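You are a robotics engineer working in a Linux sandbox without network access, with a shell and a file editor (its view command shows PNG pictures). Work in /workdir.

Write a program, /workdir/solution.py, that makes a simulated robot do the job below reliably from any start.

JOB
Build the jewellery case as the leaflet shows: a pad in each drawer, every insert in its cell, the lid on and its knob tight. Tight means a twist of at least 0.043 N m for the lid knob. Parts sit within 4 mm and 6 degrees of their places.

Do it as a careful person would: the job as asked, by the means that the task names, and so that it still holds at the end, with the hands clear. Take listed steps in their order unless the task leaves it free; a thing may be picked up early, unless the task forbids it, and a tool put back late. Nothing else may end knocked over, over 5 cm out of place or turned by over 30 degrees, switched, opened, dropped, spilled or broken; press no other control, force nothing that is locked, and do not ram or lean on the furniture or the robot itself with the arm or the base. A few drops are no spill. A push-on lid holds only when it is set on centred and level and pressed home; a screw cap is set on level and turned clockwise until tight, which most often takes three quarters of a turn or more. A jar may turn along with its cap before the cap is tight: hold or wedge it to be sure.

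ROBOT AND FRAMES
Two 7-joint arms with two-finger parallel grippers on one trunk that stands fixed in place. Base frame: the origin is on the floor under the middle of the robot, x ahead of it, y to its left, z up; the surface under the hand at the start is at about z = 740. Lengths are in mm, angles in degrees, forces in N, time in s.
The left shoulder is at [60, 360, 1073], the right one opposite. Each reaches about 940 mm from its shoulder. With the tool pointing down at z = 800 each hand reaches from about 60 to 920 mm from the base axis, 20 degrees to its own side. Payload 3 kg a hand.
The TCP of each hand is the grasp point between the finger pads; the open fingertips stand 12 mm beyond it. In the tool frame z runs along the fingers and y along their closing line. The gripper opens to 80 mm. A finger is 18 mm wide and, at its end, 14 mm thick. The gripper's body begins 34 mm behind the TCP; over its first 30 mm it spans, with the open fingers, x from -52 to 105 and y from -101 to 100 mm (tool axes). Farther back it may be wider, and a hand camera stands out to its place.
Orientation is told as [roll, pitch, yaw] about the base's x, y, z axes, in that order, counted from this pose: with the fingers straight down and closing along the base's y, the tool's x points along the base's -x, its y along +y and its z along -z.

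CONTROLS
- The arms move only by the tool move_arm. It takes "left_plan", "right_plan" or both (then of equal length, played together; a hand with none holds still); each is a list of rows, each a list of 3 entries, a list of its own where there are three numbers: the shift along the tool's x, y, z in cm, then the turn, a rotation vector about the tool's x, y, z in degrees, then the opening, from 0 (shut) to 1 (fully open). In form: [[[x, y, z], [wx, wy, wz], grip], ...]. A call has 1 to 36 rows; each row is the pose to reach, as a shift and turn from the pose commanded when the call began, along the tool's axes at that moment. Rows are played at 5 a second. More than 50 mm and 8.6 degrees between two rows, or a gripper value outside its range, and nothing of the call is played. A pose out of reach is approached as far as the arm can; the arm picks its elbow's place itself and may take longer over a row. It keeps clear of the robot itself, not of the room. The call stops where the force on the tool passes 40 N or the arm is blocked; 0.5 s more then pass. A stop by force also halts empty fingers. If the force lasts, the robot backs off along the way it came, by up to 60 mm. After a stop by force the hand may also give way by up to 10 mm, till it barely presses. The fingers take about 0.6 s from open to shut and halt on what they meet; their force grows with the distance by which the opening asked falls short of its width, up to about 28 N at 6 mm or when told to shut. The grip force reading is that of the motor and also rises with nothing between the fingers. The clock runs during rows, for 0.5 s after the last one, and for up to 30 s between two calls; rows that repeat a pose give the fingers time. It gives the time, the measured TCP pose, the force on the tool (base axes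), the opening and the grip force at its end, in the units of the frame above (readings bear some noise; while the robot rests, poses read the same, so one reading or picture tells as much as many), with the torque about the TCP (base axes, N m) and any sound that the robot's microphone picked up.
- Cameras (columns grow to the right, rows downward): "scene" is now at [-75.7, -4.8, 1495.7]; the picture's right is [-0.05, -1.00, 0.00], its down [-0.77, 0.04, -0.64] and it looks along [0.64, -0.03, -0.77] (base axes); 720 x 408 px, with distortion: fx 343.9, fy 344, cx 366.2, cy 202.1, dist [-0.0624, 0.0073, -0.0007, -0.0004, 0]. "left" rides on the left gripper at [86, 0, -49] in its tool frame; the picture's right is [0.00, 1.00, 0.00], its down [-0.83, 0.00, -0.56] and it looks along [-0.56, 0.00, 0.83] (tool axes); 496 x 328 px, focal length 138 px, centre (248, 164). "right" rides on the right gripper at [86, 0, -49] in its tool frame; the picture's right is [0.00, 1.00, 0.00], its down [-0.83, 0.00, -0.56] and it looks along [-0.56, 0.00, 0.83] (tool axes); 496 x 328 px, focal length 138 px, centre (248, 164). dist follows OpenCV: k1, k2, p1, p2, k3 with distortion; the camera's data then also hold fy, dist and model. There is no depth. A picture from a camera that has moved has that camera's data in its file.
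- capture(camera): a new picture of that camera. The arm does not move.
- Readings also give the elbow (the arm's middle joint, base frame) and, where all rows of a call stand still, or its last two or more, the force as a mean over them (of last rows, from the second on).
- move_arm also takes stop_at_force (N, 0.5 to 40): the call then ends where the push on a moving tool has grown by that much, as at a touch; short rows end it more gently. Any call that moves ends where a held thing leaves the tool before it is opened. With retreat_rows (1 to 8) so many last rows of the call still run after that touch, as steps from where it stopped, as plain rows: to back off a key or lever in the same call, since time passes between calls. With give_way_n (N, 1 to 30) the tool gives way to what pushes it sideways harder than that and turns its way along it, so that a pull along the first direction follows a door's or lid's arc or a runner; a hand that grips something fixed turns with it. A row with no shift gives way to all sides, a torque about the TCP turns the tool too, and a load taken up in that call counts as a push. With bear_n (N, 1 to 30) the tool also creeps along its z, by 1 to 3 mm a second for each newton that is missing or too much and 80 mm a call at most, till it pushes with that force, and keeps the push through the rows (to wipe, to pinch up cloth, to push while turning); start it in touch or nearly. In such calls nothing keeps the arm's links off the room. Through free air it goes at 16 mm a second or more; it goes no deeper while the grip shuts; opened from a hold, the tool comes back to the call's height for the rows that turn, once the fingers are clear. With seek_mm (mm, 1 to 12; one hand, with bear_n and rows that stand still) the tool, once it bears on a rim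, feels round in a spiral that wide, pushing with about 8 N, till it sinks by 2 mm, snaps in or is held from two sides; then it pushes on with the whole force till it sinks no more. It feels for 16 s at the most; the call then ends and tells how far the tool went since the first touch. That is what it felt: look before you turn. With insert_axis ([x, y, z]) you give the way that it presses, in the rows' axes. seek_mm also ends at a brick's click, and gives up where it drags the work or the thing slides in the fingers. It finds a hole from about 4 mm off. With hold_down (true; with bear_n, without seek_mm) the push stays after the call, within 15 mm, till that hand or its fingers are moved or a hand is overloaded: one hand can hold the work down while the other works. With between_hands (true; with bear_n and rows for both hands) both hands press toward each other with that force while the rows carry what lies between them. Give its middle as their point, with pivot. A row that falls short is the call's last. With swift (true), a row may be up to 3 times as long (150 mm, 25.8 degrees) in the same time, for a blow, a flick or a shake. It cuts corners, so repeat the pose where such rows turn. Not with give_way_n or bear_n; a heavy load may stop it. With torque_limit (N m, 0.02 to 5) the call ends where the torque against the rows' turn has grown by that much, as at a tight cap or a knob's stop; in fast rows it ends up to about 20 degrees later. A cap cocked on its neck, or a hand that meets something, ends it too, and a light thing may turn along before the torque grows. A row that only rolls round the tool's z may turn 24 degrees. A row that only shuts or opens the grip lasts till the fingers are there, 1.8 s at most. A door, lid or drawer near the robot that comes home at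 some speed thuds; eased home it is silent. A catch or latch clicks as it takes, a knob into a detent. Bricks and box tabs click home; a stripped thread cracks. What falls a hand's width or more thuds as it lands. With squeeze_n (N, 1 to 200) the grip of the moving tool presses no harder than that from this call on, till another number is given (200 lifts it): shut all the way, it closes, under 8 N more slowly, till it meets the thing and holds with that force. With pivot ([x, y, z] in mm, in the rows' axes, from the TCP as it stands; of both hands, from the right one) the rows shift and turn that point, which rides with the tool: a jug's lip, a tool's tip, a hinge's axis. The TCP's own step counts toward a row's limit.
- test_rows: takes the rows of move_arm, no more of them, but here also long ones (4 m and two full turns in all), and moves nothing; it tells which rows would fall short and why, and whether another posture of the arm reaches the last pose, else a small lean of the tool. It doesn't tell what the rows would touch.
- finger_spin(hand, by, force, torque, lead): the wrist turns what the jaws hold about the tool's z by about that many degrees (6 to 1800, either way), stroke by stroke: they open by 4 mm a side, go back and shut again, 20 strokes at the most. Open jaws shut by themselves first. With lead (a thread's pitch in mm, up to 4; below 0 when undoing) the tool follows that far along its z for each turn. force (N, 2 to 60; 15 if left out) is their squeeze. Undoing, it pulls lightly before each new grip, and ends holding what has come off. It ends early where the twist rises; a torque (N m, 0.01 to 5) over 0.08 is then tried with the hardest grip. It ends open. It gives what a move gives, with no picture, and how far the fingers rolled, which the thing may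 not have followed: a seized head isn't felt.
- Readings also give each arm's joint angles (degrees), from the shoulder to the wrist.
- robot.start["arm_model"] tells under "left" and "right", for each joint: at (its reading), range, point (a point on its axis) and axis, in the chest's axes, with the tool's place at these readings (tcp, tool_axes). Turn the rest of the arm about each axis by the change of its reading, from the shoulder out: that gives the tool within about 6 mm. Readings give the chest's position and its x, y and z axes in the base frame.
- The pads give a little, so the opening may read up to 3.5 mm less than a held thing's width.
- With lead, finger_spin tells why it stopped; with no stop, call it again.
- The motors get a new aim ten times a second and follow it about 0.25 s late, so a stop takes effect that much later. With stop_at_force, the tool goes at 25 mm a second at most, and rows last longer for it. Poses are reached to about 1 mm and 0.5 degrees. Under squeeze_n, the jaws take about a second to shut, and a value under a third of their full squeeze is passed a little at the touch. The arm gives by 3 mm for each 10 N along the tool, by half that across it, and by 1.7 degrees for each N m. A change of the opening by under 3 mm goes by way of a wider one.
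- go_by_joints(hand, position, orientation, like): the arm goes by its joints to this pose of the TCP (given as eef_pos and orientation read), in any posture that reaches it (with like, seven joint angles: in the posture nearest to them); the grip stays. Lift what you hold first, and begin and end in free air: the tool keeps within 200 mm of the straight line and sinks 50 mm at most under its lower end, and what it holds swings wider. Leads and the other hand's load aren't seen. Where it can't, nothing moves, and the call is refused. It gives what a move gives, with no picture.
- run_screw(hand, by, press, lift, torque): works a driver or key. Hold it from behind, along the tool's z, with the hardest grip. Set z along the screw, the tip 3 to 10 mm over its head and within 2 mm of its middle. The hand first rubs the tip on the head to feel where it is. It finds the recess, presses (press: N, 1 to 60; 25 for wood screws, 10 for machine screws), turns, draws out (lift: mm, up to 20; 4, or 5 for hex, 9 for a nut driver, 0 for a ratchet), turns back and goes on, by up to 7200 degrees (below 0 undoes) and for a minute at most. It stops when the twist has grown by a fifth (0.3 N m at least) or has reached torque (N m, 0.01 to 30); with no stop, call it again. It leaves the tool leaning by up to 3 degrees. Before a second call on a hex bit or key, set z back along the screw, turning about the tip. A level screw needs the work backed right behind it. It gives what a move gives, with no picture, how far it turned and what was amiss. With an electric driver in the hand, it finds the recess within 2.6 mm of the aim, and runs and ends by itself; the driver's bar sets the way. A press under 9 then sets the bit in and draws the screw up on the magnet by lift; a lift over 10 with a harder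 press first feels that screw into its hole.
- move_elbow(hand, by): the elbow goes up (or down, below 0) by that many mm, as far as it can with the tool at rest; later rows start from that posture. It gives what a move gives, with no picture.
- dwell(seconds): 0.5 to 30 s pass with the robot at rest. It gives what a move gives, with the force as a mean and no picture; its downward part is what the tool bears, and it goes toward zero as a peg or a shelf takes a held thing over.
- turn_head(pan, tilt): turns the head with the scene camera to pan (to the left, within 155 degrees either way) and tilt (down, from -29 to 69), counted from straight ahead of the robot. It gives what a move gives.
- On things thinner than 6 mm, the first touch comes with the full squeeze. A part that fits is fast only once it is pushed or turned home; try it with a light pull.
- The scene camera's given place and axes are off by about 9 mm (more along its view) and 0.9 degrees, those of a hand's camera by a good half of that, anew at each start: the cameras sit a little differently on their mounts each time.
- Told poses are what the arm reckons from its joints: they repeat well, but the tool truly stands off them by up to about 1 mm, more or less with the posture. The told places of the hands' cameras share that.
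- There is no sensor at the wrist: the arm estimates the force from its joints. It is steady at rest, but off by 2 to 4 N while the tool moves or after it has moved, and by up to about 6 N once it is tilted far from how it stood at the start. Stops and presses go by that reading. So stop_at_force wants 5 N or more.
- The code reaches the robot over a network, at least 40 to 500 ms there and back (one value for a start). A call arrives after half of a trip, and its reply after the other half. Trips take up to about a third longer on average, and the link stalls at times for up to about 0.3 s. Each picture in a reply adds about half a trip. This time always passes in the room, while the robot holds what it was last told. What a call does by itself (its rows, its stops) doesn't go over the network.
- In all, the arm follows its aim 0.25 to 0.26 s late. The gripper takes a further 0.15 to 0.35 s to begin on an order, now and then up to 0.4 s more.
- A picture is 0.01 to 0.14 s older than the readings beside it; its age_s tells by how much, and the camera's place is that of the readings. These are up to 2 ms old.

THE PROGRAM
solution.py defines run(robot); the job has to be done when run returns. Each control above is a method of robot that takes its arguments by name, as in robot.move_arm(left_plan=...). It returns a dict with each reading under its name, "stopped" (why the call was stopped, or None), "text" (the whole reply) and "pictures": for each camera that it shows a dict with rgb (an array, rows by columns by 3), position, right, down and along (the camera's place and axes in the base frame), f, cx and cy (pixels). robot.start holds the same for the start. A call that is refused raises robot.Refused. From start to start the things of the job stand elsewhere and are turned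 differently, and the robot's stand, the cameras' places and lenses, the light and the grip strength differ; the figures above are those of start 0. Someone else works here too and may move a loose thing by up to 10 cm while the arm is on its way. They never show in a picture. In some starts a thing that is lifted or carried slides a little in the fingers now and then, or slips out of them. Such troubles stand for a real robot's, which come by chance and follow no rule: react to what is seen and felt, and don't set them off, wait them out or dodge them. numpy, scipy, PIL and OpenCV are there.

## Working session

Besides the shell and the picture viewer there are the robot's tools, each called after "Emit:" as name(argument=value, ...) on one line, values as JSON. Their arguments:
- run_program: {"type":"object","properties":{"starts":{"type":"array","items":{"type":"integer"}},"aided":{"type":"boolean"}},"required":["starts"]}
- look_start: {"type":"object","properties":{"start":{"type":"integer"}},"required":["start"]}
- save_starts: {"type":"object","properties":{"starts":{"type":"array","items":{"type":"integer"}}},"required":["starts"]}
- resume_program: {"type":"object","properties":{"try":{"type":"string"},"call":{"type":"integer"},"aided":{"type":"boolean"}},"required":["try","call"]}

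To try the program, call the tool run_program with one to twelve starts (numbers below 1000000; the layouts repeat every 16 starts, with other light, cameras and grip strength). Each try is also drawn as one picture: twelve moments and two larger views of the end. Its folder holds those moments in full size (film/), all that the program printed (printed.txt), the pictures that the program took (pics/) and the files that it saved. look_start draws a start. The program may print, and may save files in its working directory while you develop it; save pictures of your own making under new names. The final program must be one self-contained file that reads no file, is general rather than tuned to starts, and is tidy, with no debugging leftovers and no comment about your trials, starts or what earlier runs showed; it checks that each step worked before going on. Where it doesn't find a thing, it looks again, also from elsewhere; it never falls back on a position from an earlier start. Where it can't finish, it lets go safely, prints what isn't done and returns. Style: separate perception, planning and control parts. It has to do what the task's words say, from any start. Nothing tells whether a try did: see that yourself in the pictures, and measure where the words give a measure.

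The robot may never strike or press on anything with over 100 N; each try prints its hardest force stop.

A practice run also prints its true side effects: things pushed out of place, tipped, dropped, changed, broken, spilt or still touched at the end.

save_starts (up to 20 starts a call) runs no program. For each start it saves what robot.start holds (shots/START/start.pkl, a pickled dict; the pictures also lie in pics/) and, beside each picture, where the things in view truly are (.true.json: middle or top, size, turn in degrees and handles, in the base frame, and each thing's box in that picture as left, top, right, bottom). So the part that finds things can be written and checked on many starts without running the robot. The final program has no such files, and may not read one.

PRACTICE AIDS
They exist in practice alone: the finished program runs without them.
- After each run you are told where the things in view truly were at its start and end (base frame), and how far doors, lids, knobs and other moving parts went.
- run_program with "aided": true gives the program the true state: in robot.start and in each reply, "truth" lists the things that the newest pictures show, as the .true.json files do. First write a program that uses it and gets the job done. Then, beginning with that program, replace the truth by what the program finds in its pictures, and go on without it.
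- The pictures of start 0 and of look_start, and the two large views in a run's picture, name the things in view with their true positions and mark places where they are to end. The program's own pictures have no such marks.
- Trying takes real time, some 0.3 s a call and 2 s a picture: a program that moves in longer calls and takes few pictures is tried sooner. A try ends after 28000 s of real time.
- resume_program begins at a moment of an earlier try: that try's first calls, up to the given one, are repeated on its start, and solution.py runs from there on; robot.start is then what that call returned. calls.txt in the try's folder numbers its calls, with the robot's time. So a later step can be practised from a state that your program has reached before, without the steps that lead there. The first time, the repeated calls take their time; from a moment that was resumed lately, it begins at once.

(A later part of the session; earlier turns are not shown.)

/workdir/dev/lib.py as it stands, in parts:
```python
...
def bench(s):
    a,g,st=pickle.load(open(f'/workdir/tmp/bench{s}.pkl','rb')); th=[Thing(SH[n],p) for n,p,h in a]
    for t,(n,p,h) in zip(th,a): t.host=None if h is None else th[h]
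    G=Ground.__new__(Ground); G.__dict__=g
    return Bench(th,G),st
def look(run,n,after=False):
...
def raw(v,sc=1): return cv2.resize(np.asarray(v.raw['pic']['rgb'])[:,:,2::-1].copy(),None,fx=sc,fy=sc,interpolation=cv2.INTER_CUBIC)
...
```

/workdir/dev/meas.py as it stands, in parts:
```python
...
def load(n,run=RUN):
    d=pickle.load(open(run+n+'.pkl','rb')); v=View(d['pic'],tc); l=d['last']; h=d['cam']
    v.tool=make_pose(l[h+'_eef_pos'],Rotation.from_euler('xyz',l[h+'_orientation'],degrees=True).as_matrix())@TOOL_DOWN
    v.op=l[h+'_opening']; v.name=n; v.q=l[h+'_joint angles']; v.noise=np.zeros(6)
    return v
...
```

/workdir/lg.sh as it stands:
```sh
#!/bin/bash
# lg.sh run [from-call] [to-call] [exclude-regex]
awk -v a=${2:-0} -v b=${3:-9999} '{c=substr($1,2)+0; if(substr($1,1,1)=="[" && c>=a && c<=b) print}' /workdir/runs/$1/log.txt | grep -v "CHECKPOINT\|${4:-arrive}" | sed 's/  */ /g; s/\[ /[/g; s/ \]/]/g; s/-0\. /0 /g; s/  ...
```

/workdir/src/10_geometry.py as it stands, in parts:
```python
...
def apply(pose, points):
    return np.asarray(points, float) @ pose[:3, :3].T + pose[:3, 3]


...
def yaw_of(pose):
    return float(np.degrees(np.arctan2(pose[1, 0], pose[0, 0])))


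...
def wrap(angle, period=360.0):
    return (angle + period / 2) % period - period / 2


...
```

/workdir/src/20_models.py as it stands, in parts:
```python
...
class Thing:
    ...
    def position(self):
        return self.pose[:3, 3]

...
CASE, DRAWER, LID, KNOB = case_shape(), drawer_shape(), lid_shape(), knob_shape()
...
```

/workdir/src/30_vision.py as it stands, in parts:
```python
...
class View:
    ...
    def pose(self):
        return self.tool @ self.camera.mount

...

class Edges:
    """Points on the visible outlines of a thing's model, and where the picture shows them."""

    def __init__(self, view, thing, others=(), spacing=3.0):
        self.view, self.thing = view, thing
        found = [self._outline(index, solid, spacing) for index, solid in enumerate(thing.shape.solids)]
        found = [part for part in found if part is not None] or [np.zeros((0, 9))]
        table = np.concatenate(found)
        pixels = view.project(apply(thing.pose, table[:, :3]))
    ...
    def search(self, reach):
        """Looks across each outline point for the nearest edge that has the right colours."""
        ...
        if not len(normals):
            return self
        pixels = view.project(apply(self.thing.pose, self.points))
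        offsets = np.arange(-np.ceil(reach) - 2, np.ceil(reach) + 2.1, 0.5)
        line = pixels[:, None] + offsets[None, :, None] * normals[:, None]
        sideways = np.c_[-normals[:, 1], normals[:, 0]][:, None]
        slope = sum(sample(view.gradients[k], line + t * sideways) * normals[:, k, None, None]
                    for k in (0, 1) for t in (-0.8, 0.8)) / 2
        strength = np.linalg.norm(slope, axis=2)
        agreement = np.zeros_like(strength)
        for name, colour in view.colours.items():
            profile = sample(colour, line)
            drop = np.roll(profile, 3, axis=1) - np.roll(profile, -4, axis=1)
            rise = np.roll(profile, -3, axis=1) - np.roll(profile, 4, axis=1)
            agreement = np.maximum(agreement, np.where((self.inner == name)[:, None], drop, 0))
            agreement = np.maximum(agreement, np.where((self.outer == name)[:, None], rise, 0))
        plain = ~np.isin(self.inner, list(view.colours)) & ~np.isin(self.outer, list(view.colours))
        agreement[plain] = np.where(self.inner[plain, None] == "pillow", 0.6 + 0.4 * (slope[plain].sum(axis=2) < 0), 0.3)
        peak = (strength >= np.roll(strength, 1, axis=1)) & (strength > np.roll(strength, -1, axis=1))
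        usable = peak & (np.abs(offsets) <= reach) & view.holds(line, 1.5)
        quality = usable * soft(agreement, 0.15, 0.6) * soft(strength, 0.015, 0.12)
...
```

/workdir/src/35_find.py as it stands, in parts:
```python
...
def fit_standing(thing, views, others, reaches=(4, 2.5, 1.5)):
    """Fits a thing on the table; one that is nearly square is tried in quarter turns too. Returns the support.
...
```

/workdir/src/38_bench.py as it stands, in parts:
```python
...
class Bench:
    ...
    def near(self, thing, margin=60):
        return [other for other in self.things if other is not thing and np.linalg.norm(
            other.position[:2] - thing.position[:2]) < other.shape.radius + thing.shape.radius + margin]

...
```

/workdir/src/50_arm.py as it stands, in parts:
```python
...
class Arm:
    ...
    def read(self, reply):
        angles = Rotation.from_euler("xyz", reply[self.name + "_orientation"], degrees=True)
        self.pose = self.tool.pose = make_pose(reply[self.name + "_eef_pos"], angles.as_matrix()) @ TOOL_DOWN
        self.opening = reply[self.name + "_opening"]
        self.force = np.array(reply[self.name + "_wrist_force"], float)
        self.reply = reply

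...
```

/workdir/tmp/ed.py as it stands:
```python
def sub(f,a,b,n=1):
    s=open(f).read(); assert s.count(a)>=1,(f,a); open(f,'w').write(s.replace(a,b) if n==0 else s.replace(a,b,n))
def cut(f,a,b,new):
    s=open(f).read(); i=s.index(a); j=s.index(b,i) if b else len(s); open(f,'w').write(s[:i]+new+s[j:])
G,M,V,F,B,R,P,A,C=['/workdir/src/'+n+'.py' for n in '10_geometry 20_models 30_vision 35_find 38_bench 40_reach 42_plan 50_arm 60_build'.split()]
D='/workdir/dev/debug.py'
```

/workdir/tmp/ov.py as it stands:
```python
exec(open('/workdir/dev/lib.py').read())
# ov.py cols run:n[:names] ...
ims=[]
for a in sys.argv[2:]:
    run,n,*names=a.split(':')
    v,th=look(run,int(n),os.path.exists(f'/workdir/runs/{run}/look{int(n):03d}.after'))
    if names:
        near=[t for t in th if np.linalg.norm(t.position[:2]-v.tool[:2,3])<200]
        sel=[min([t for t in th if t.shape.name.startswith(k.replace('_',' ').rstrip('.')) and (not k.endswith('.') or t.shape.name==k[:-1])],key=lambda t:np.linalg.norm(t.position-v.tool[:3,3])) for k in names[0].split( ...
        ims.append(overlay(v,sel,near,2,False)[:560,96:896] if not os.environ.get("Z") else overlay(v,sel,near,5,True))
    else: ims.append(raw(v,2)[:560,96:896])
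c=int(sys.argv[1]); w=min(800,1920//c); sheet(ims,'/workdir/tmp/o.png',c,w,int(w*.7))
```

Emit:
run_program(starts=[0,1,2,3,4,5,7,8], aided=true)

```text
start 0: the program ran to its end; ended at 356 s after 175 calls; force stops 0; side effects: jc drawer1 is still touched; picture: runs/015_start0/film.png
truly, at the start (base frame, mm): jewellery case middle [618.0, -116.0, 774.0], turned 87.0 degrees; small drawer middle [503.0, -53.0, 755.0], turned 10.0 degrees; drawer pad middle [677.0, 41.0, 748.0], turned -125.0 degrees; small drawer middle [399.0, 26.0, 755.0], turned -15.0 degrees; drawer pad middle [642.0, 149.0, 748.0], turned 88.0 degrees; small drawer middle [456.0, 169.0, 755.0], turned 158.0 degrees; drawer pad middle [613.0, 236.0, 748.0], turned 100.0 degrees; long divider middle [542.0, 377.0, 759.0], turned 1.0 degrees; short divider middle [543.0, 345.0, 759.0], turned 1.0 degrees; short divider middle [544.0, 313.0, 759.0], turned 1.0 degrees; ring roll middle [659.0, -529.0, 748.0], turned -33.0 degrees; ring roll middle [406.0, -405.0, 748.0], turned -30.0 degrees; ring roll middle [524.0, -454.0, 748.0], turned 70.0 degrees; watch pillow middle [410.0, -89.0, 753.0], turned 120.0 degrees; stud pad middle [469.0, -321.0, 748.0], turned -170.0 degrees; watch pillow middle [486.0, -207.0, 753.0], turned -3.0 degrees
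truly, at the end (base frame, mm): jewellery case middle [539.0, -61.0, 774.0], turned 120.0 degrees; small drawer middle [637.0, -45.0, 854.0], turned 131.0 degrees; drawer pad middle [633.0, -49.0, 849.0], turned -49.0 degrees; small drawer middle [399.0, 26.0, 755.0], turned -16.0 degrees; drawer pad middle [401.0, 32.0, 750.0], turned 164.0 degrees; small drawer middle [545.0, -58.0, 759.0], turned 120.0 degrees; long divider middle [542.0, 377.0, 759.0], turned 1.0 degrees; short divider middle [543.0, 345.0, 759.0], turned 1.0 degrees; short divider middle [544.0, 313.0, 759.0], turned 1.0 degrees; ring roll middle [659.0, -529.0, 748.0], turned -33.0 degrees; ring roll middle [406.0, -405.0, 748.0], turned -30.0 degrees; ring roll middle [524.0, -454.0, 748.0], turned 70.0 degrees; watch pillow middle [410.0, -89.0, 753.0], turned 120.0 degrees; stud pad middle [469.0, -321.0, 748.0], turned -170.0 degrees; watch pillow middle [486.0, -207.0, 753.0], turned -3.0 degrees; stud pad middle [417.0, -526.0, 748.0], turned 28.0 degrees
<run_path>.Trouble: the left arm didn't get there

start 1: the program ran to its end; ended at 1063 s after 485 calls; force stops 0; side effects: none; picture: runs/015_start1/film.png
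truly, at the start (base frame, mm): jewellery case middle [712.0, 83.0, 774.0], turned -131.0 degrees; small drawer middle [429.0, 3.0, 755.0], turned -179.0 degrees; drawer pad middle [550.0, 7.0, 748.0], turned 146.0 degrees; small drawer middle [463.0, 281.0, 755.0], turned -175.0 degrees; drawer pad middle [876.0, 251.0, 748.0], turned 107.0 degrees; small drawer middle [579.0, 269.0, 755.0], turned -33.0 degrees; drawer pad middle [756.0, 397.0, 748.0], turned 37.0 degrees; long divider middle [541.0, 507.0, 759.0], turned 4.0 degrees; short divider middle [543.0, 475.0, 759.0], turned 4.0 degrees; short divider middle [545.0, 443.0, 759.0], turned 4.0 degrees; ring roll middle [485.0, -230.0, 748.0], turned -90.0 degrees; ring roll middle [504.0, -352.0, 748.0], turned 85.0 degrees; ring roll middle [548.0, -122.0, 748.0], turned -117.0 degrees; watch pillow middle [482.0, 144.0, 753.0], turned -81.0 degrees; stud pad middle [551.0, -246.0, 748.0], turned -98.0 degrees; watch pillow middle [572.0, -350.0, 753.0], turned -123.0 degrees
truly, at the end (base frame, mm): jewellery case middle [716.0, 86.0, 774.0], turned -142.0 degrees; small drawer middle [669.0, 57.0, 759.0], turned -142.0 degrees; small drawer middle [756.0, 126.0, 759.0], turned -142.0 degrees; small drawer middle [712.0, 91.0, 759.0], turned -142.0 degrees; long divider middle [717.0, 86.0, 793.0], turned -142.0 degrees; short divider middle [737.0, 102.0, 793.0], turned -52.0 degrees; short divider middle [696.0, 70.0, 793.0], turned -52.0 degrees; ring roll middle [753.0, 125.0, 787.0], turned 38.0 degrees; ring roll middle [742.0, 137.0, 787.0], turned -143.0 degrees; watch pillow middle [732.0, 67.0, 792.0], turned 38.0 degrees; stud pad middle [660.0, 72.0, 787.0], turned -142.0 degrees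; watch pillow middle [691.0, 34.0, 792.0], turned 38.0 degrees; stud pad middle [701.0, 106.0, 787.0], turned 38.0 degrees; window lid middle [716.0, 86.0, 809.0], turned -141.0 degrees; lid knob middle [716.0, 86.0, 824.0], turned -174.0 degrees; yellow t-shirt middle [560.0, -588.0, 773.0], its own corners (two of the hem, then the upper outer ends) [[540.0, -637.0, 746.0], [545.0, -571.0, 745.0], [539.0, -503.0, 745.0], [597.0, -654.0, 745.0]], the middle of its top edge [574.0, -533.0, 765.0], 20% lying open

start 2: the program ran to its end; ended at 316 s after 151 calls; force stops 0; side effects: none; picture: runs/015_start2/film.png
truly, at the start (base frame, mm): jewellery case middle [752.0, 15.0, 774.0], turned 171.0 degrees; small drawer middle [496.0, 66.0, 755.0], turned 115.0 degrees; drawer pad middle [630.0, 166.0, 748.0], turned -90.0 degrees; small drawer middle [501.0, 194.0, 755.0], turned -88.0 degrees; drawer pad middle [575.0, -124.0, 748.0], turned 152.0 degrees; small drawer middle [539.0, 297.0, 755.0], turned -97.0 degrees; drawer pad middle [802.0, 175.0, 748.0], turned 140.0 degrees; long divider middle [667.0, 429.0, 759.0], turned -3.0 degrees; short divider middle [665.0, 397.0, 759.0], turned -3.0 degrees; short divider middle [663.0, 365.0, 759.0], turned -3.0 degrees; ring roll middle [449.0, -491.0, 748.0], turned -78.0 degrees; ring roll middle [767.0, -393.0, 748.0], turned -104.0 degrees; ring roll middle [441.0, -195.0, 748.0], turned 121.0 degrees; watch pillow middle [607.0, -427.0, 753.0], turned 170.0 degrees; stud pad middle [451.0, -35.0, 748.0], turned 33.0 degrees; watch pillow middle [547.0, -255.0, 753.0], turned -99.0 degrees
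truly, at the end (base frame, mm): jewellery case middle [578.0, 40.0, 774.0], turned 136.0 degrees; small drawer middle [753.0, 276.0, 755.0], turned 119.0 degrees; drawer pad middle [748.0, 273.0, 750.0], turned -61.0 degrees; small drawer middle [501.0, 194.0, 755.0], turned -88.0 degrees; drawer pad middle [507.0, 194.0, 750.0], turned -89.0 degrees; small drawer middle [612.0, 75.0, 759.0], turned 135.0 degrees; drawer pad middle [609.0, 71.0, 754.0], turned 135.0 degrees; long divider middle [667.0, 429.0, 759.0], turned -3.0 degrees; short divider middle [665.0, 397.0, 759.0], turned -3.0 degrees; short divider middle [663.0, 365.0, 759.0], turned -3.0 degrees; ring roll middle [449.0, -491.0, 748.0], turned -78.0 degrees; ring roll middle [767.0, -393.0, 748.0], turned -104.0 degrees; ring roll middle [441.0, -195.0, 748.0], turned 121.0 degrees; watch pillow middle [607.0, -427.0, 753.0], turned 170.0 degrees; stud pad middle [451.0, -35.0, 748.0], turned 33.0 degrees; watch pillow middle [547.0, -255.0, 753.0], turned -99.0 degrees
<run_path>.Trouble: the case is nowhere to be seen

start 3: the program ran to its end; ended at 393 s after 195 calls; force stops 0; side effects: none; picture: runs/015_start3/film.png
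truly, at the start (base frame, mm): jewellery case middle [695.0, -9.0, 774.0], turned -147.0 degrees; small drawer middle [485.0, 4.0, 755.0], turned -92.0 degrees; drawer pad middle [715.0, 158.0, 748.0], turned -100.0 degrees; small drawer middle [482.0, 223.0, 755.0], turned -90.0 degrees; drawer pad middle [622.0, 285.0, 748.0], turned -35.0 degrees; small drawer middle [467.0, 92.0, 755.0], turned 107.0 degrees; drawer pad middle [448.0, 398.0, 748.0], turned 21.0 degrees; long divider middle [594.0, 479.0, 759.0], turned 4.0 degrees; short divider middle [595.0, 447.0, 759.0], turned 4.0 degrees; short divider middle [597.0, 415.0, 759.0], turned 4.0 degrees; ring roll middle [409.0, -243.0, 748.0], turned -54.0 degrees; ring roll middle [439.0, -323.0, 748.0], turned -118.0 degrees; ring roll middle [757.0, -459.0, 748.0], turned 161.0 degrees; watch pillow middle [421.0, -101.0, 753.0], turned 152.0 degrees; stud pad middle [587.0, -396.0, 748.0], turned 148.0 degrees; watch pillow middle [456.0, -429.0, 753.0], turned -29.0 degrees
truly, at the end (base frame, mm): jewellery case middle [567.0, 30.0, 774.0], turned 57.0 degrees; drawer pad middle [463.0, 89.0, 750.0], turned -73.0 degrees; small drawer middle [572.0, 26.0, 759.0], turned 57.0 degrees; drawer pad middle [568.0, 28.0, 754.0], turned -123.0 degrees; small drawer middle [467.0, 91.0, 755.0], turned 107.0 degrees; long divider middle [594.0, 479.0, 759.0], turned 4.0 degrees; short divider middle [595.0, 447.0, 759.0], turned 4.0 degrees; short divider middle [597.0, 415.0, 759.0], turned 4.0 degrees; watch pillow middle [421.0, -101.0, 753.0], turned 152.0 degrees; stud pad middle [550.0, -136.0, 748.0], turned 0.0 degrees; window lid middle [690.0, -247.0, 750.0], turned -84.0 degrees; divider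 holder middle [595.0, 447.0, 747.0], turned -86.0 degrees; ring box lid middle [561.0, 803.0, 750.0], turned 7.0 degrees
<run_path>.Trouble: the drawer can't be moved

start 4: the program ran to its end; ended at 1141 s after 516 calls; force stops 0; side effects: none; picture: runs/015_start4/film.png
truly, at the start (base frame, mm): jewellery case middle [707.0, -214.0, 774.0], turned -1.0 degrees; small drawer middle [507.0, -23.0, 755.0], turned -89.0 degrees; drawer pad middle [759.0, -14.0, 748.0], turned -172.0 degrees; small drawer middle [651.0, -87.0, 755.0], turned -91.0 degrees; drawer pad middle [635.0, 77.0, 748.0], turned 172.0 degrees; small drawer middle [478.0, 251.0, 755.0], turned -103.0 degrees; drawer pad middle [818.0, 170.0, 748.0], turned -9.0 degrees; long divider middle [633.0, 336.0, 759.0], turned 2.0 degrees; short divider middle [634.0, 304.0, 759.0], turned 2.0 degrees; short divider middle [635.0, 272.0, 759.0], turned 2.0 degrees; ring roll middle [698.0, -606.0, 748.0], turned -132.0 degrees; ring roll middle [693.0, -382.0, 748.0], turned 30.0 degrees; ring roll middle [567.0, -187.0, 748.0], turned 1.0 degrees; watch pillow middle [466.0, -255.0, 753.0], turned -138.0 degrees; stud pad middle [599.0, -404.0, 748.0], turned 49.0 degrees; watch pillow middle [524.0, -132.0, 753.0], turned 89.0 degrees
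truly, at the end (base frame, mm): jewellery case middle [519.0, 125.0, 774.0], turned 27.0 degrees; small drawer middle [522.0, 117.0, 759.0], turned 27.0 degrees; small drawer middle [474.0, 91.0, 759.0], turned 28.0 degrees; small drawer middle [572.0, 142.0, 759.0], turned 27.0 degrees; long divider middle [519.0, 125.0, 793.0], turned 27.0 degrees; short divider middle [495.0, 113.0, 793.0], turned -63.0 degrees; short divider middle [542.0, 137.0, 793.0], turned -63.0 degrees; ring roll middle [484.0, 78.0, 787.0], turned 27.0 degrees; ring roll middle [491.0, 64.0, 787.0], turned 27.0 degrees; ring roll middle [476.0, 93.0, 787.0], turned 27.0 degrees; watch pillow middle [554.0, 171.0, 792.0], turned -153.0 degrees; stud pad middle [577.0, 127.0, 787.0], turned 27.0 degrees; watch pillow middle [508.0, 147.0, 792.0], turned 27.0 degrees; stud pad middle [530.0, 103.0, 787.0], turned -153.0 degrees; window lid middle [519.0, 125.0, 809.0], turned -153.0 degrees; lid knob middle [519.0, 125.0, 824.0], turned 18.0 degrees

start 5: the program ran to its end; ended at 336 s after 162 calls; force stops 0; side effects: jc case on the floor; picture: runs/015_start5/film.png
truly, at the start (base frame, mm): jewellery case middle [768.0, 106.0, 774.0], turned 85.0 degrees; small drawer middle [622.0, 205.0, 755.0], turned 72.0 degrees; drawer pad middle [699.0, 403.0, 748.0], turned 44.0 degrees; small drawer middle [493.0, 295.0, 755.0], turned -92.0 degrees; drawer pad middle [754.0, 275.0, 748.0], turned 133.0 degrees; small drawer middle [533.0, 371.0, 755.0], turned -86.0 degrees; drawer pad middle [598.0, 50.0, 748.0], turned 111.0 degrees; long divider middle [520.0, 527.0, 759.0], turned 9.0 degrees; short divider middle [525.0, 496.0, 759.0], turned 9.0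 degrees; short divider middle [530.0, 464.0, 759.0], turned 9.0 degrees; ring roll middle [518.0, -250.0, 748.0], turned 162.0 degrees; ring roll middle [804.0, -367.0, 748.0], turned 136.0 degrees; ring roll middle [553.0, -70.0, 748.0], turned -113.0 degrees; watch pillow middle [463.0, 112.0, 753.0], turned 49.0 degrees; stud pad middle [481.0, -96.0, 748.0], turned -39.0 degrees; watch pillow middle [491.0, -176.0, 753.0], turned -168.0 degrees
truly, at the end (base frame, mm): jewellery case middle [141.0, 433.0, 55.0], turned -64.0 degrees; small drawer middle [467.0, 84.0, 755.0], turned 74.0 degrees; drawer pad middle [461.0, 86.0, 750.0], turned 74.0 degrees; small drawer middle [493.0, 295.0, 755.0], turned -92.0 degrees; drawer pad middle [498.0, 295.0, 750.0], turned -92.0 degrees; small drawer middle [533.0, 371.0, 755.0], turned -87.0 degrees; drawer pad middle [538.0, 371.0, 750.0], turned -87.0 degrees; long divider middle [520.0, 527.0, 759.0], turned 9.0 degrees; short divider middle [525.0, 496.0, 759.0], turned 9.0 degrees; short divider middle [530.0, 464.0, 759.0], turned 9.0 degrees; ring roll middle [518.0, -250.0, 748.0], turned 162.0 degrees; ring roll middle [804.0, -367.0, 748.0], turned 136.0 degrees; ring roll middle [553.0, -70.0, 748.0], turned -113.0 degrees; watch pillow middle [640.0, 305.0, 753.0], turned -120.0 degrees; stud pad middle [481.0, -96.0, 748.0], turned -39.0 degrees; watch pillow middle [491.0, -176.0, 753.0], turned -168.0 degrees
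<run_path>.Trouble: the case is nowhere to be seen

start 7: the program ran to its end; ended at 683 s after 303 calls; force stops 1, the hardest at 40 N; side effects: none; picture: runs/015_start7/film.png
truly, at the start (base frame, mm): jewellery case middle [664.0, -50.0, 774.0], turned -179.0 degrees; small drawer middle [666.0, 68.0, 755.0], turned 94.0 degrees; drawer pad middle [821.0, -60.0, 748.0], turned 54.0 degrees; small drawer middle [564.0, 209.0, 755.0], turned 172.0 degrees; drawer pad middle [814.0, 110.0, 748.0], turned -167.0 degrees; small drawer middle [691.0, 220.0, 755.0], turned 0.0 degrees; drawer pad middle [854.0, 298.0, 748.0], turned -124.0 degrees; long divider middle [695.0, 411.0, 759.0], turned 27.0 degrees; short divider middle [710.0, 383.0, 759.0], turned 27.0 degrees; short divider middle [725.0, 354.0, 759.0], turned 27.0 degrees; ring roll middle [583.0, -483.0, 748.0], turned -69.0 degrees; ring roll middle [648.0, -146.0, 748.0], turned 92.0 degrees; ring roll middle [674.0, -444.0, 748.0], turned -29.0 degrees; watch pillow middle [560.0, -258.0, 753.0], turned 107.0 degrees; stud pad middle [594.0, -170.0, 748.0], turned 97.0 degrees; watch pillow middle [567.0, -389.0, 753.0], turned -97.0 degrees
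truly, at the end (base frame, mm): jewellery case middle [620.0, 95.0, 774.0], turned 65.0 degrees; small drawer middle [627.0, 92.0, 759.0], turned 65.0 degrees; small drawer middle [604.0, 41.0, 759.0], turned 65.0 degrees; small drawer middle [650.0, 142.0, 759.0], turned 65.0 degrees; long divider middle [734.0, 87.0, 754.0], turned -68.0 degrees; short divider middle [710.0, 383.0, 759.0], turned 27.0 degrees; short divider middle [725.0, 354.0, 759.0], turned 27.0 degrees; ring roll middle [583.0, -483.0, 748.0], turned -69.0 degrees; ring roll middle [648.0, -146.0, 748.0], turned 92.0 degrees; ring roll middle [674.0, -444.0, 748.0], turned -29.0 degrees; watch pillow middle [560.0, -258.0, 753.0], turned 107.0 degrees; stud pad middle [594.0, -170.0, 748.0], turned 97.0 degrees; watch pillow middle [567.0, -389.0, 753.0], turned -97.0 degrees; stud pad middle [782.0, -489.0, 748.0], turned 177.0 degrees; window lid middle [821.0, -383.0, 750.0], turned 175.0 degrees; lid knob middle [629.0, -360.0, 751.0], turned -3.0 degrees
<run_path>.Trouble: the long divider doesn't go in

start 8: the program ran to its end; ended at 865 s after 414 calls; force stops 0; side effects: none; picture: runs/015_start8/film.png
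truly, at the start (base frame, mm): jewellery case middle [522.0, -72.0, 774.0], turned 97.0 degrees; small drawer middle [433.0, 156.0, 755.0], turned 135.0 degrees; drawer pad middle [736.0, -66.0, 748.0], turned -177.0 degrees; small drawer middle [800.0, 221.0, 755.0], turned 95.0 degrees; drawer pad middle [571.0, 151.0, 748.0], turned 29.0 degrees; small drawer middle [398.0, 3.0, 755.0], turned 178.0 degrees; drawer pad middle [690.0, 57.0, 748.0], turned 138.0 degrees; long divider middle [567.0, 359.0, 759.0], turned -3.0 degrees; short divider middle [565.0, 327.0, 759.0], turned -3.0 degrees; short divider middle [563.0, 295.0, 759.0], turned -3.0 degrees; ring roll middle [630.0, -555.0, 748.0], turned 61.0 degrees; ring roll middle [440.0, -410.0, 748.0], turned -20.0 degrees; ring roll middle [670.0, -403.0, 748.0], turned -20.0 degrees; watch pillow middle [419.0, -230.0, 753.0], turned 89.0 degrees; stud pad middle [648.0, -131.0, 748.0], turned -73.0 degrees; watch pillow middle [532.0, -452.0, 753.0], turned 56.0 degrees
truly, at the end (base frame, mm): jewellery case middle [464.0, -105.0, 774.0], turned -179.0 degrees; small drawer middle [464.0, -97.0, 759.0], turned -179.0 degrees; small drawer middle [408.0, -99.0, 759.0], turned -179.0 degrees; small drawer middle [520.0, -94.0, 759.0], turned -179.0 degrees; drawer pad middle [520.0, -99.0, 754.0], turned -179.0 degrees; long divider middle [464.0, -105.0, 793.0], turned -179.0 degrees; short divider middle [490.0, -105.0, 793.0], turned -89.0 degrees; short divider middle [437.0, -105.0, 793.0], turned -89.0 degrees; ring roll middle [516.0, -79.0, 787.0], turned -180.0 degrees; ring roll middle [517.0, -95.0, 787.0], turned 1.0 degrees; ring roll middle [515.0, -62.0, 787.0], turned 1.0 degrees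; watch pillow middle [464.0, -130.0, 792.0], turned -178.0 degrees; stud pad middle [411.0, -81.0, 787.0], turned -179.0 degrees; watch pillow middle [532.0, -452.0, 753.0], turned 56.0 degrees; stud pad middle [463.0, -80.0, 787.0], turned 1.0 degrees; window lid middle [655.0, -276.0, 750.0], turned -83.0 degrees
<run_path>.Trouble: the watch pillow is nowhere to be seen
```

```bash
cd /workdir; for s in 0 2 3 5; do echo "== $s"; ./lg.sh 015_start$s 0 9999 "arrive\|feel\|measure drawer pad\|TRUE drawer pad\|standing drawer pad" | tail -19; done
```

```text
== 0
155 standing case 0.90 [-0.08 1.33 0 0 0 0.07] v28
155 out 0.07 -0.64
155 measure drawer 0.64 [-0.01 2.11 0 0 0 -0.] v28
156 fill a drawer in its bay (1.22,left,[745.6 259. 740.])
158 standing drawer 0.77 [-1.07 -0.13 0 0 0 0.12] v29
161 grip drawer 49.20 50.40 7.50
162 STOPPED stopped in row 8 (left hand): the held thing left the tool; the commanded pose is now the measured one
163 DROPPED drawer [714.48 171.63 827.8]
165 standing drawer 0.00 [0. 0 0 0 0 0.] v30
165 search drawer ()
167 search drawer ([743.65 288.28 740.])
167 fill a drawer in its bay (1.22,left,[743.65 288.28 740.])
169 standing drawer 0.80 [-0.98 0.55 0 0 0 1.56] v32
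172 grip drawer 49.20 50.40 8.00
173 travel failed (29.22,3.28) None
174 travel failed (29.43,3.38) None
175 travel failed (29.54,3.38) None
175 EXC ~~~~~~~~~~~~~~~~~~~~~~~~~~~~~~~~~~~~~~^^^^^^^^^
175 cpu 32.30
== 2
124 fill a drawer in its bay (0.40,left,[544.39 295.13 740.])
126 standing drawer 0.42 [-2.3 0.18 0 0 0 -0.1] v22
126 search drawer ([544.06 296.54 740.])
126 fill a drawer in its bay (0.40,left,[544.06 296.54 740.])
128 standing drawer 0.44 [-0.96 0.4 0 0 0 -1.82] v23
131 grip drawer 49.10 50.40 8.70
133 TRUE small drawer tool-axes [0.11 -0.19 -0.77] yaw -0.54 tilt 1
133 standing case 0.84 [0.74 2.47 0 0 0 0.12] v24
133 measure drawer 0.38 [-0.01 1.65 0 0 0 -0.35] v24
133 measure drawer 0.39 [0.11 3.2 -0.87 0.03 0.61 -0.17] v24
138 drawer in [0.57 -44.43 4.] [0.7 -0.5 -0.7] None
142 standing case 0.46 [0.4 -1.74 0 0 0 1.07] v25
142 search case ()
144 search case ()
146 search case ()
148 search case ()
151 search case ()
151 EXC Traceback (most recent call last):
151 cpu 29.81
== 3
185 standing drawer 0.41 [-0.75 -0.68 0 0 0 1.49] v33
185 search drawer ([463.08 88.35 740.])
185 aside drawer (3.68,right,[445. 155.])
187 standing drawer 0.32 [0.22 1.47 0 0 0 -0.04] v34
187 search drawer ([461.73 87.97 740.])
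187 aside drawer (3.68,right,[445. 155.])
189 standing drawer 0.29 [0.63 -0.58 0 0 0 1.04] v35
189 search drawer ([462.4 88.79 740.])
189 aside drawer (3.68,right,[445. 155.])
191 standing drawer 0.34 [-0.19 -0.24 0 0 0 -0.89] v36
191 search drawer ([463.02 88.62 740.])
191 aside drawer (3.68,right,[445. 155.])
193 standing drawer 0.28 [0.16 1.32 0 0 0 0.61] v37
193 search drawer ([461.79 88.18 740.])
193 aside drawer (3.68,right,[445. 155.])
195 standing drawer 0.35 [0.7 -0.36 0 0 0 0.57] v38
195 search drawer ([462.15 88.35 740.])
195 EXC Traceback (most recent call last):
195 cpu 34.27
== 5
136 search case ([419.27 96.76 740.])
136 out 1.91 104.89
136 fill a drawer in its bay (0.40,left,[522.56 69.19 740.])
138 standing drawer 0.66 [1.47 -0.79 0 0 0 -0.58] v27
141 grip drawer 49.20 50.40 8.00
143 TRUE small drawer tool-axes [0.35 0.58 -0.15] yaw 0.89 tilt 1
143 standing case 0.79 [0.61 1.57 0 0 0 0.05] v28
143 measure drawer 0.80 [0 1.07 0 0 0 0.36] v28
143 measure drawer 0.76 [0.04 1.19 -1.63 -1.35 0.08 0.32] v28
150 SOUND heard: thud
150 drawer in [1.05 -43.84 4.05] [-0.2 0.4 -0.7] None
154 standing case 0.00 [0 -0.37 0 0 0 -0.12] v29
154 search case ()
156 search case ()
158 search case ()
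160 search case ()
162 search case ()
162 EXC Traceback (most recent call last):
162 cpu 30.79
```

```bash
cd /workdir && ./lg.sh 015_start5 0 136 "arrive\|feel\|drawer pad" | cut -c1-120; python - <<'EOF'
exec(open('/workdir/dev/lib.py').read())
for n in (24,25,26,28):
    d=pickle.load(open(f'runs/015_start5/look{n:03d}.pkl','rb')); tr=d['truth']; tr=tr['things'] if isinstance(tr,dict) else tr
    print(n,d['call'],[(p[:3,3],round(yaw_of(p))) for a,p in d['things'] if a=='case'],[(t['centre'],t['yaw']) for t in tr if t['name']=='jewellery case'])
EOF
python tmp/ov.py 2 015_start5:28:case,drawer. 015_start2:24:case,drawer. 015_start2:25:case,drawer. 015_start3:36:drawer.
```

```text
22 site 14 6.91 ([480. 80.],75.00)
32 aside watch pillow (1.31,left,[640. 305.])
35 standing watch pillow 0.86 [-0.71 -1.38 0 0 0 -0.2] v11
35 lengthwise -0.75
35 aside watch pillow (1.31,left,[640. 305.])
37 standing watch pillow 0.98 [0.79 -0.15 0 0 0 0.13] v12
37 lengthwise 2.75
41 grip watch pillow 33.40 46.30 4.90
49 standing case 0.88 [-0.04 -0.07 0 0 0 -0.05] v13
52 grip case 5.90 6 28.70
56 fill a pad in a drawer (0.00,left,[698.78 403.89 740.])
63 standing drawer 0.79 [-0.49 -0.68 0 0 0 -0.08] v15
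66 measure drawer 0.52 [-0.4 0.47 0 0 0 0.09] v16
72 short 0.01
78 fill a pad in a drawer (1.00,left,[753.81 275.45 740.])
86 standing drawer 0.80 [0.41 -0.67 0 0 0 -0.33] v18
89 measure drawer 0.85 [0.08 -0.07 0 0 0 -0.06] v19
92 short -0.09
98 fill a pad in a drawer (1.94,left,[610. -160. 740.])
105 standing drawer 0.83 [0.32 -0.46 0 0 0 0.2] v21
108 measure drawer 0.75 [0.3 -0.1 0 0 0 -0.05] v22
111 short -0.31
117 fill a drawer in its bay (0.84,left,[616.8 206.56 740.])
120 standing drawer 0.61 [1.45 0.04 0 0 0 -0.48] v23
123 grip drawer 49.30 50.40 7.60
125 TRUE small drawer tool-axes [0.29 0.14 -0.38] yaw 1.23 tilt 0
125 standing case 0.78 [0.36 0.79 0 0 0 -0.7] v24
125 measure drawer 0.83 [-0.1 1.09 0 0 0 0.67] v24
125 measure drawer 0.79 [0.04 2.31 -0.75 -0.1 -0.01 0.41] v24
130 drawer in [0.75 -44.69 5.1] [1. -0.9 -1.] None
134 standing case 0.01 [-5.55 2.82 0 0 0 -0.47] v25
134 search case ()
136 search case ([419.27 96.76 740.])
136 out 1.91 104.89
136 fill a drawer in its bay (0.40,left,[522.56 69.19 740.])
24 125 [(array([480.,  80., 740.]), 75)] [([480.0, 80.0, 774.0], 75.0)]
25 134 [(array([479.33,  80.55, 740.  ]), 74)] [([419.0, 97.0, 774.0], 74.0)]
26 136 [(array([479.33,  80.55, 740.  ]), 74)] [([419.0, 97.0, 774.0], 74.0)]
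28 143 [(array([419.27,  96.76, 740.  ]), 74)] [([419.0, 97.0, 774.0], 74.0)]
```

View /workdir/tmp/o.png

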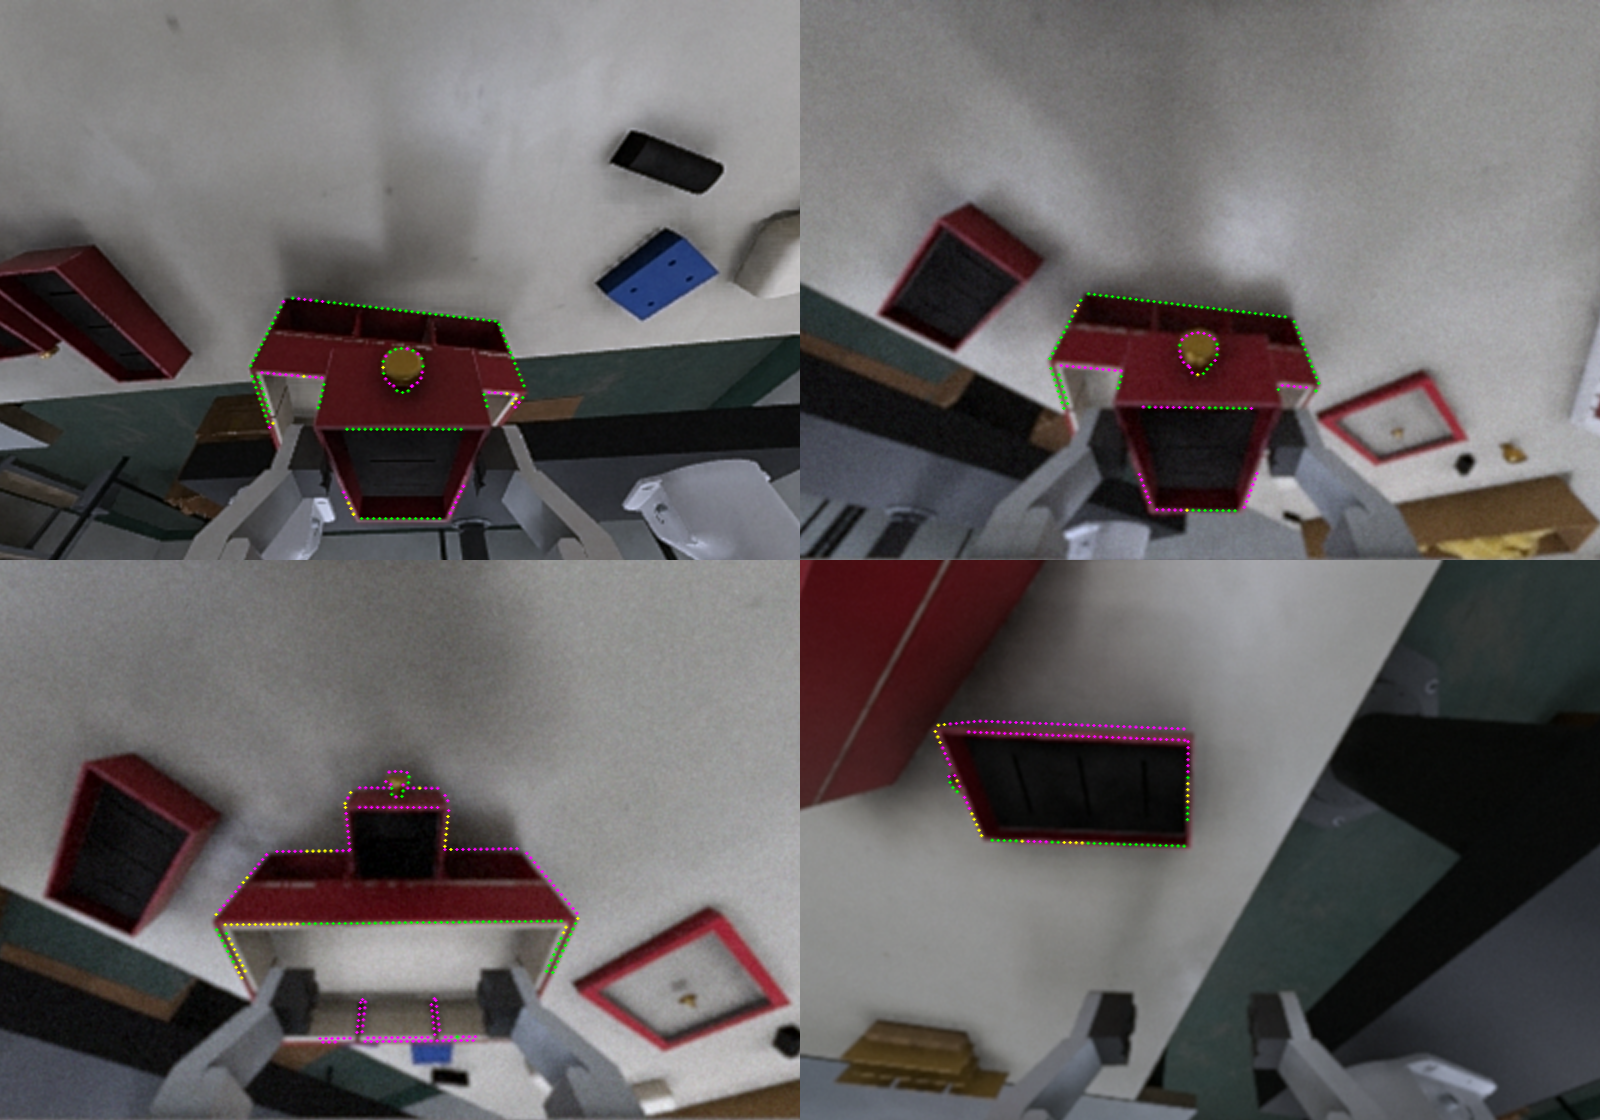

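```bash
cd /workdir && cat > tmp/ds.py <<'EOF'
# evaluates fit_standing on saved aided looks: python tmp/ds.py pattern [variant.py]
exec(open('/workdir/dev/lib.py').read())
for f in sys.argv[2:]: exec(open(f).read())
import re
NM={'case':'jewellery case','drawer':'small drawer','lid':'window lid','knob':'lid knob'}
res={}
for d in sorted(glob.glob('runs/'+sys.argv[1])):
    run=d[5:]
    for m in re.finditer(r'standing ([a-z ]+?) ([\d.]+) .* v(\d+)',open(d+'/log.txt').read()):
        name,n=m[1],int(m[3])
        if name not in os.environ.get('K','case,drawer,lid').split(','): continue
        v,th=look(run,n); tr=v.raw['truth']
        if not tr: continue
        tr=tr['things'] if isinstance(tr,dict) else tr
        t=min([t for t in th if t.shape.name==name and not t.carried],key=lambda t:np.linalg.norm(t.position[:2]-(v.tool[:2,3]+v.pose[:2,3])/2))
        pos=lambda x: apply(x.pose,(0,-5.35 if x.shape is DRAWER else 0,0))[:2]
        c=[q for q in tr if q['name']==NM.get(name,name) and np.linalg.norm(q['centre'][:2]-pos(t))<5]
        if not c: continue
        s=fit_standing(t,[v],v.bench.near(t),(6,3,2,1.5))
        e=pos(t)-c[0]['centre'][:2]; a=-v.tool[:2,0]/np.linalg.norm(v.tool[:2,0])
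        res.setdefault(name,[]).append((s,e@a,e[1]*a[0]-e[0]*a[1],wrap(yaw_of(t.pose)-c[0]['yaw'],90),int(run.split('start')[1]),n))
for k,r in res.items():
    r=np.array(r); print(k,len(r),'support pct',np.percentile(r[:,0],[0,5,25,50]),'mean',r[:,1:4].mean(0),'rms',np.sqrt((r[:,1:4]**2).mean(0)),'max',np.abs(r[:,1:4]).max(0))
    print('   worst',[(int(x[4]),int(x[5]),round(x[0],2)) for x in r[np.argsort(r[:,0])[:4]].tolist()],[(int(x[4]),int(x[5])) for x in r[np.argsort(-np.hypot(r[:,1],r[:,2]))[:4]]])
EOF
cat > tmp/v1.py <<'EOF'
import inspect
src=open('/workdir/src/30_vision.py').read()
src=src.replace('''        strength = np.linalg.norm(slope, axis=2)
''','''        strength = np.linalg.norm(slope, axis=2)
        chroma = (slope[..., 0] - slope[..., 1:].mean(axis=2)) * ((self.outer == "red") * 1.0 - (self.inner == "red"))[:, None]
        red = ((self.inner == "red") | (self.outer == "red")) & (self.inner != "wood") & (self.outer != "wood")
        strength[red] = 3 * chroma[red].clip(0)
''')
exec(src[src.index('class Edges'):])
EOF
(python tmp/ds.py '015*' > tmp/a.txt &  python tmp/ds.py '015*' tmp/v1.py > tmp/b.txt; wait); cat tmp/a.txt; echo; cat tmp/b.txt
```

```text
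drawer 61 support pct [0.28 0.34 0.55 0.67] mean [ 0.04 -0.06  0.07] rms [0.5  0.66 0.57] max [1.11 1.79 1.84]
   worst [(3, 37, 0.28), (3, 35, 0.29), (3, 34, 0.32), (3, 36, 0.34)] [(5, 27), (2, 14), (3, 27), (4, 36)]
case 97 support pct [0.46 0.65 0.81 0.88] mean [ 0.09 -0.13  0.08] rms [0.73 0.51 0.33] max [2.34 1.41 1.02]
   worst [(2, 25, 0.46), (3, 25, 0.55), (7, 26, 0.57), (8, 30, 0.62)] [(2, 24), (7, 29), (8, 30), (7, 34)]

drawer 61 support pct [0.65 0.72 0.8  0.89] mean [ 0.16 -0.33 -0.03] rms [0.62 0.59 0.29] max [1.33 1.31 0.66]
   worst [(3, 18, 0.65), (0, 23, 0.69), (3, 38, 0.69), (3, 34, 0.72)] [(2, 14), (3, 36), (3, 33), (3, 35)]
case 97 support pct [0.55 0.69 0.82 0.89] mean [ 0.05 -0.14  0.06] rms [0.77 0.51 0.33] max [2.56 1.31 0.96]
   worst [(3, 25, 0.55), (2, 25, 0.56), (8, 27, 0.62), (3, 26, 0.62)] [(2, 24), (7, 34), (7, 29), (3, 24)]
```

```bash
cd /workdir && python - <<'EOF'
exec(open('/workdir/tmp/ed.py').read())
sub(V,'''        strength = np.linalg.norm(slope, axis=2)
''','''        strength = np.linalg.norm(slope, axis=2)
        red_side = ((self.outer == "red") * 1.0 - (self.inner == "red")) * (self.inner != "wood") * (self.outer != "wood")
        reddening = (slope[..., 0] - slope[..., 1:].mean(axis=2)) * red_side[:, None]
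        strength = np.where(red_side[:, None] != 0, 3 * reddening.clip(0), strength)
''')
EOF
./lg.sh 015_start7 0 9999 "arrive\|drawer pad" | grep -A32 "fill the long" | head -40; echo; ./lg.sh 015_start8 400 9999;  grep -h "DROPPED\|SOUND\|STOPPED.*left the\|search" runs/015_start[1478]/log.txt | cut -c1-110
```

```text
214 fill the long divider (0.00,left,[694.7 411.13 745.])
217 measure rack 0.90 [-0.06 -0.23 0 0 0 -0.12] v37
217 measure long divider 0.93 [0. 0.11 0 -0.01 0 0.03] v37
219 feel [-0.14 0.52 -17.5] [0. 0.4 -17.6] [1.4 1.2 -0.1] False
220 grip long divider 1.50 2.40 34.40
223 TRUE long divider tool-axes [-0.1 0.75 3.6] yaw 0.10 tilt 0
223 standing case 0.92 [-0.32 0.45 0 0 0 0.06] v38
223 measure long divider 0.98 [-0.63 -0.14 0 0 0 0.24] v38
226 TRUE long divider tool-axes [-0.91 0.31 3.2] yaw -0.63 tilt 0
226 measure case 0.88 [0.11 -0.07 0.02 0 0 0.1] v39
226 measure long divider 0.89 [-0.08 -0.19 0 0 0 -0.18] v39
229 feel [0 0 -35.98] [0.2 -0.1 -29.1] [-0.4 1. 3.8] True
230 press 8 {'seek_mm': 2.5} [554.1 38.7 809.4] [4.2 -2.4 5.8] (left joints allow a turn about the tool's z of: [170.0, -230.0],the left tool went sin
230 short 2.77
232 TRUE long divider tool-axes [-0.99 1.35 2.69] yaw -0.06 tilt 0
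232 standing case 0.94 [-2.18 2.6 0 0 0 -0.28] v40
232 measure long divider 1.00 [0.15 -0.04 0 0 0 -0.05] v40
235 TRUE long divider tool-axes [-0.13 1.11 3.2] yaw -0.41 tilt 1
235 measure case 0.98 [0.26 -0.09 0.02 0 0 0.06] v41
235 measure long divider 0.95 [-0.22 -0.02 0 0 0 -0.02] v41
239 feel [0 0 -36.35] [0.5 -0.3 -30.2] [1.1 2.6 3.7] True
240 press 8 {'seek_mm': 2.5} [553.1 38.2 808.8] [6.4 0.5 6.9] (left joints allow a turn about the tool's z of: [170.0, -230.0],the left tool went sinc
240 short 2.15
242 TRUE long divider tool-axes [-0.65 0.96 2.59] yaw 0.11 tilt 0
242 standing case 0.94 [-2.68 1.87 0 0 0 0.23] v42
242 measure long divider 1.00 [0.26 0.04 0 0 0 -0.01] v42
245 TRUE long divider tool-axes [-1.07 0.49 2.4] yaw 0.12 tilt 1
245 measure case 0.80 [-0.04 -0.22 0.02 0 0 0.14] v43
245 measure long divider 0.94 [0.01 -0.03 0 0 0 -0.] v43
251 feel [0 0 -35.83] [0.7 1.2 -14.] [3.1 1.5 1.] True
252 press 8 {'seek_mm': 2.5} [555.2 37.4 822.] [-0.8 6.9 10.4] (left joints allow a turn about the tool's z of: [170.0, -220.0],the left tool went sin
252 short 15.33
253 STOPPED stopped in row 12 (left hand): the force on the tool passed its limit at 40 N (the readings are from after the stop); the commanded pose i
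--
258 fill the long divider (0.42,left,[730. 80. 740.])
260 standing long divider 0.50 [-0.5 5.75 0 0 0 -3.36] v44
262 feel [0.53 -0.69 -16.9] [1.1 -1.2 -6.5] [3. 0.8 1.2] True
262 pick failed
263 fill the long divider (0.47,left,[734.73 83.31 740.])
265 standing long divider 0.58 [0. -3.77 0 0 0 1.79] v45

401 TRUE watch pillow tool-axes [0.31 0.14 4.6] yaw 0.10 tilt 0
401 measure case 0.98 [-0.69 0.05 0.01 0 0 -0.07] v68
402 STOPPED stopped in row 5 (right hand): the held thing left the tool; the commanded pose is now the measured one
403 DROPPED watch pillow [464.85 -130.15 823.1]
405 standing watch pillow 0.00 [0. 0 0 0 0 0.] v69
405 search watch pillow ()
407 search watch pillow ()
409 search watch pillow ()
412 search watch pillow ()
414 search watch pillow ()
414 EXC ^
414 cpu 38.68
[277 536] search ring roll ([ 430.4  -288.54  740.  ])
[102 233] search drawer pad ([811.43 173.04 740.  ])
[190 402] search drawer ()
[222 464] search drawer ()
[90 212] search drawer pad ([717.94 -66.84 740.  ])
[122 273] search drawer ([427.66 152.14 740.  ])
[184 395] STOPPED stopped in row 7 (left hand): the held thing left the tool; the commanded pose is now the me
[185 397] DROPPED drawer [718.32 175.99 824.6 ]
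[187 399] search drawer ([770.74 225.17 740.  ])
[402 839] STOPPED stopped in row 5 (right hand): the held thing left the tool; the commanded pose is now the m
[403 841] DROPPED watch pillow [ 464.85 -130.15  823.1 ]
[405 843] search watch pillow ()
[407 846] search watch pillow ()
[409 849] search watch pillow ()
[412 859] search watch pillow ()
[414 865] search watch pillow ()
```

```bash
cd /workdir && cat > tmp/slides.py <<'EOF'
import re,glob,sys,numpy as np
for d in sorted(glob.glob('/workdir/runs/'+sys.argv[1]),key=lambda d:(d.split('_')[0],int(d.split('start')[1]))):
    ev=[];n=0;last=None
    for l in open(d+'/log.txt'):
        if '] grip ' in l: n+=1; last=None
        m=re.search(r'\[(\d+) \d+\] TRUE (.*) tool-axes \[(.*?)\] yaw (\S+) tilt (\S+)',l)
        if m:
            v=np.array(m[3].split(),float)
            if (abs(v[2])>1.8 or abs(v[0])>2.6 or float(m[5])>=2) and last is None: ev.append(f"{m[1]}:{m[2]} x{v[0]:.0f} z{v[2]:.1f} t{m[5]}"); last=1
        m=re.search(r'\[(\d+) \d+\] DROPPED (.*) \[(.*)\]',l)
        if m: ev.append(f"{m[1]}:DROP {m[2]} h{float(m[3].split()[2])-740:.0f}")
    print(d.split('/')[-1],n,'grips;','; '.join(ev))
EOF
python tmp/slides.py '015*'; ./lg.sh 015_start8 176 190 | cut -c1-120; python tmp/ov.py 3 015_start8:67 015_start8:68 015_start8:69 015_start7:38:long 015_start7:43:long,case 015_start0:30
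```

```text
015_start0 10 grips; 141:small drawer x2 z1.8 t4; 163:DROP drawer h88
015_start1 23 grips; 229:ring roll x-2 z2.0 t1
015_start2 7 grips; 
015_start3 8 grips; 52:DROP drawer pad h46
015_start4 25 grips; 
015_start5 8 grips; 
015_start7 13 grips; 223:long divider x-0 z3.6 t0
015_start8 21 grips; 69:drawer pad x-0 z4.5 t0; 185:DROP drawer h85; 398:watch pillow x1 z3.9 t0; 403:DROP watch pillow h83
176 feel [0 0 -10.3] [0.3 0.2 -9.1] [0.5 0.2 2.5] False
178 fill a drawer in its bay (0.40,left,[775. 215. 740.])
180 standing drawer 0.55 [-0.92 -0.79 0 0 0 0.22] v34
182 feel [0.92 -0.82 -15.56] [0.9 -0.9 -15.8] [-1.2 -0.1 1.2] False
183 grip drawer 49.30 50.40 6.50
184 STOPPED stopped in row 7 (left hand): the held thing left the tool; the commanded pose is now the measured one
185 DROPPED drawer [718.32 175.99 824.6]
187 standing drawer 0.00 [0. 0 0 0 0 0.] v35
187 search drawer ([770.74 225.17 740.])
187 fill a drawer in its bay (0.40,left,[770.74 225.17 740.])
189 standing drawer 0.47 [-1.09 0.34 0 0 0 0.27] v36
```

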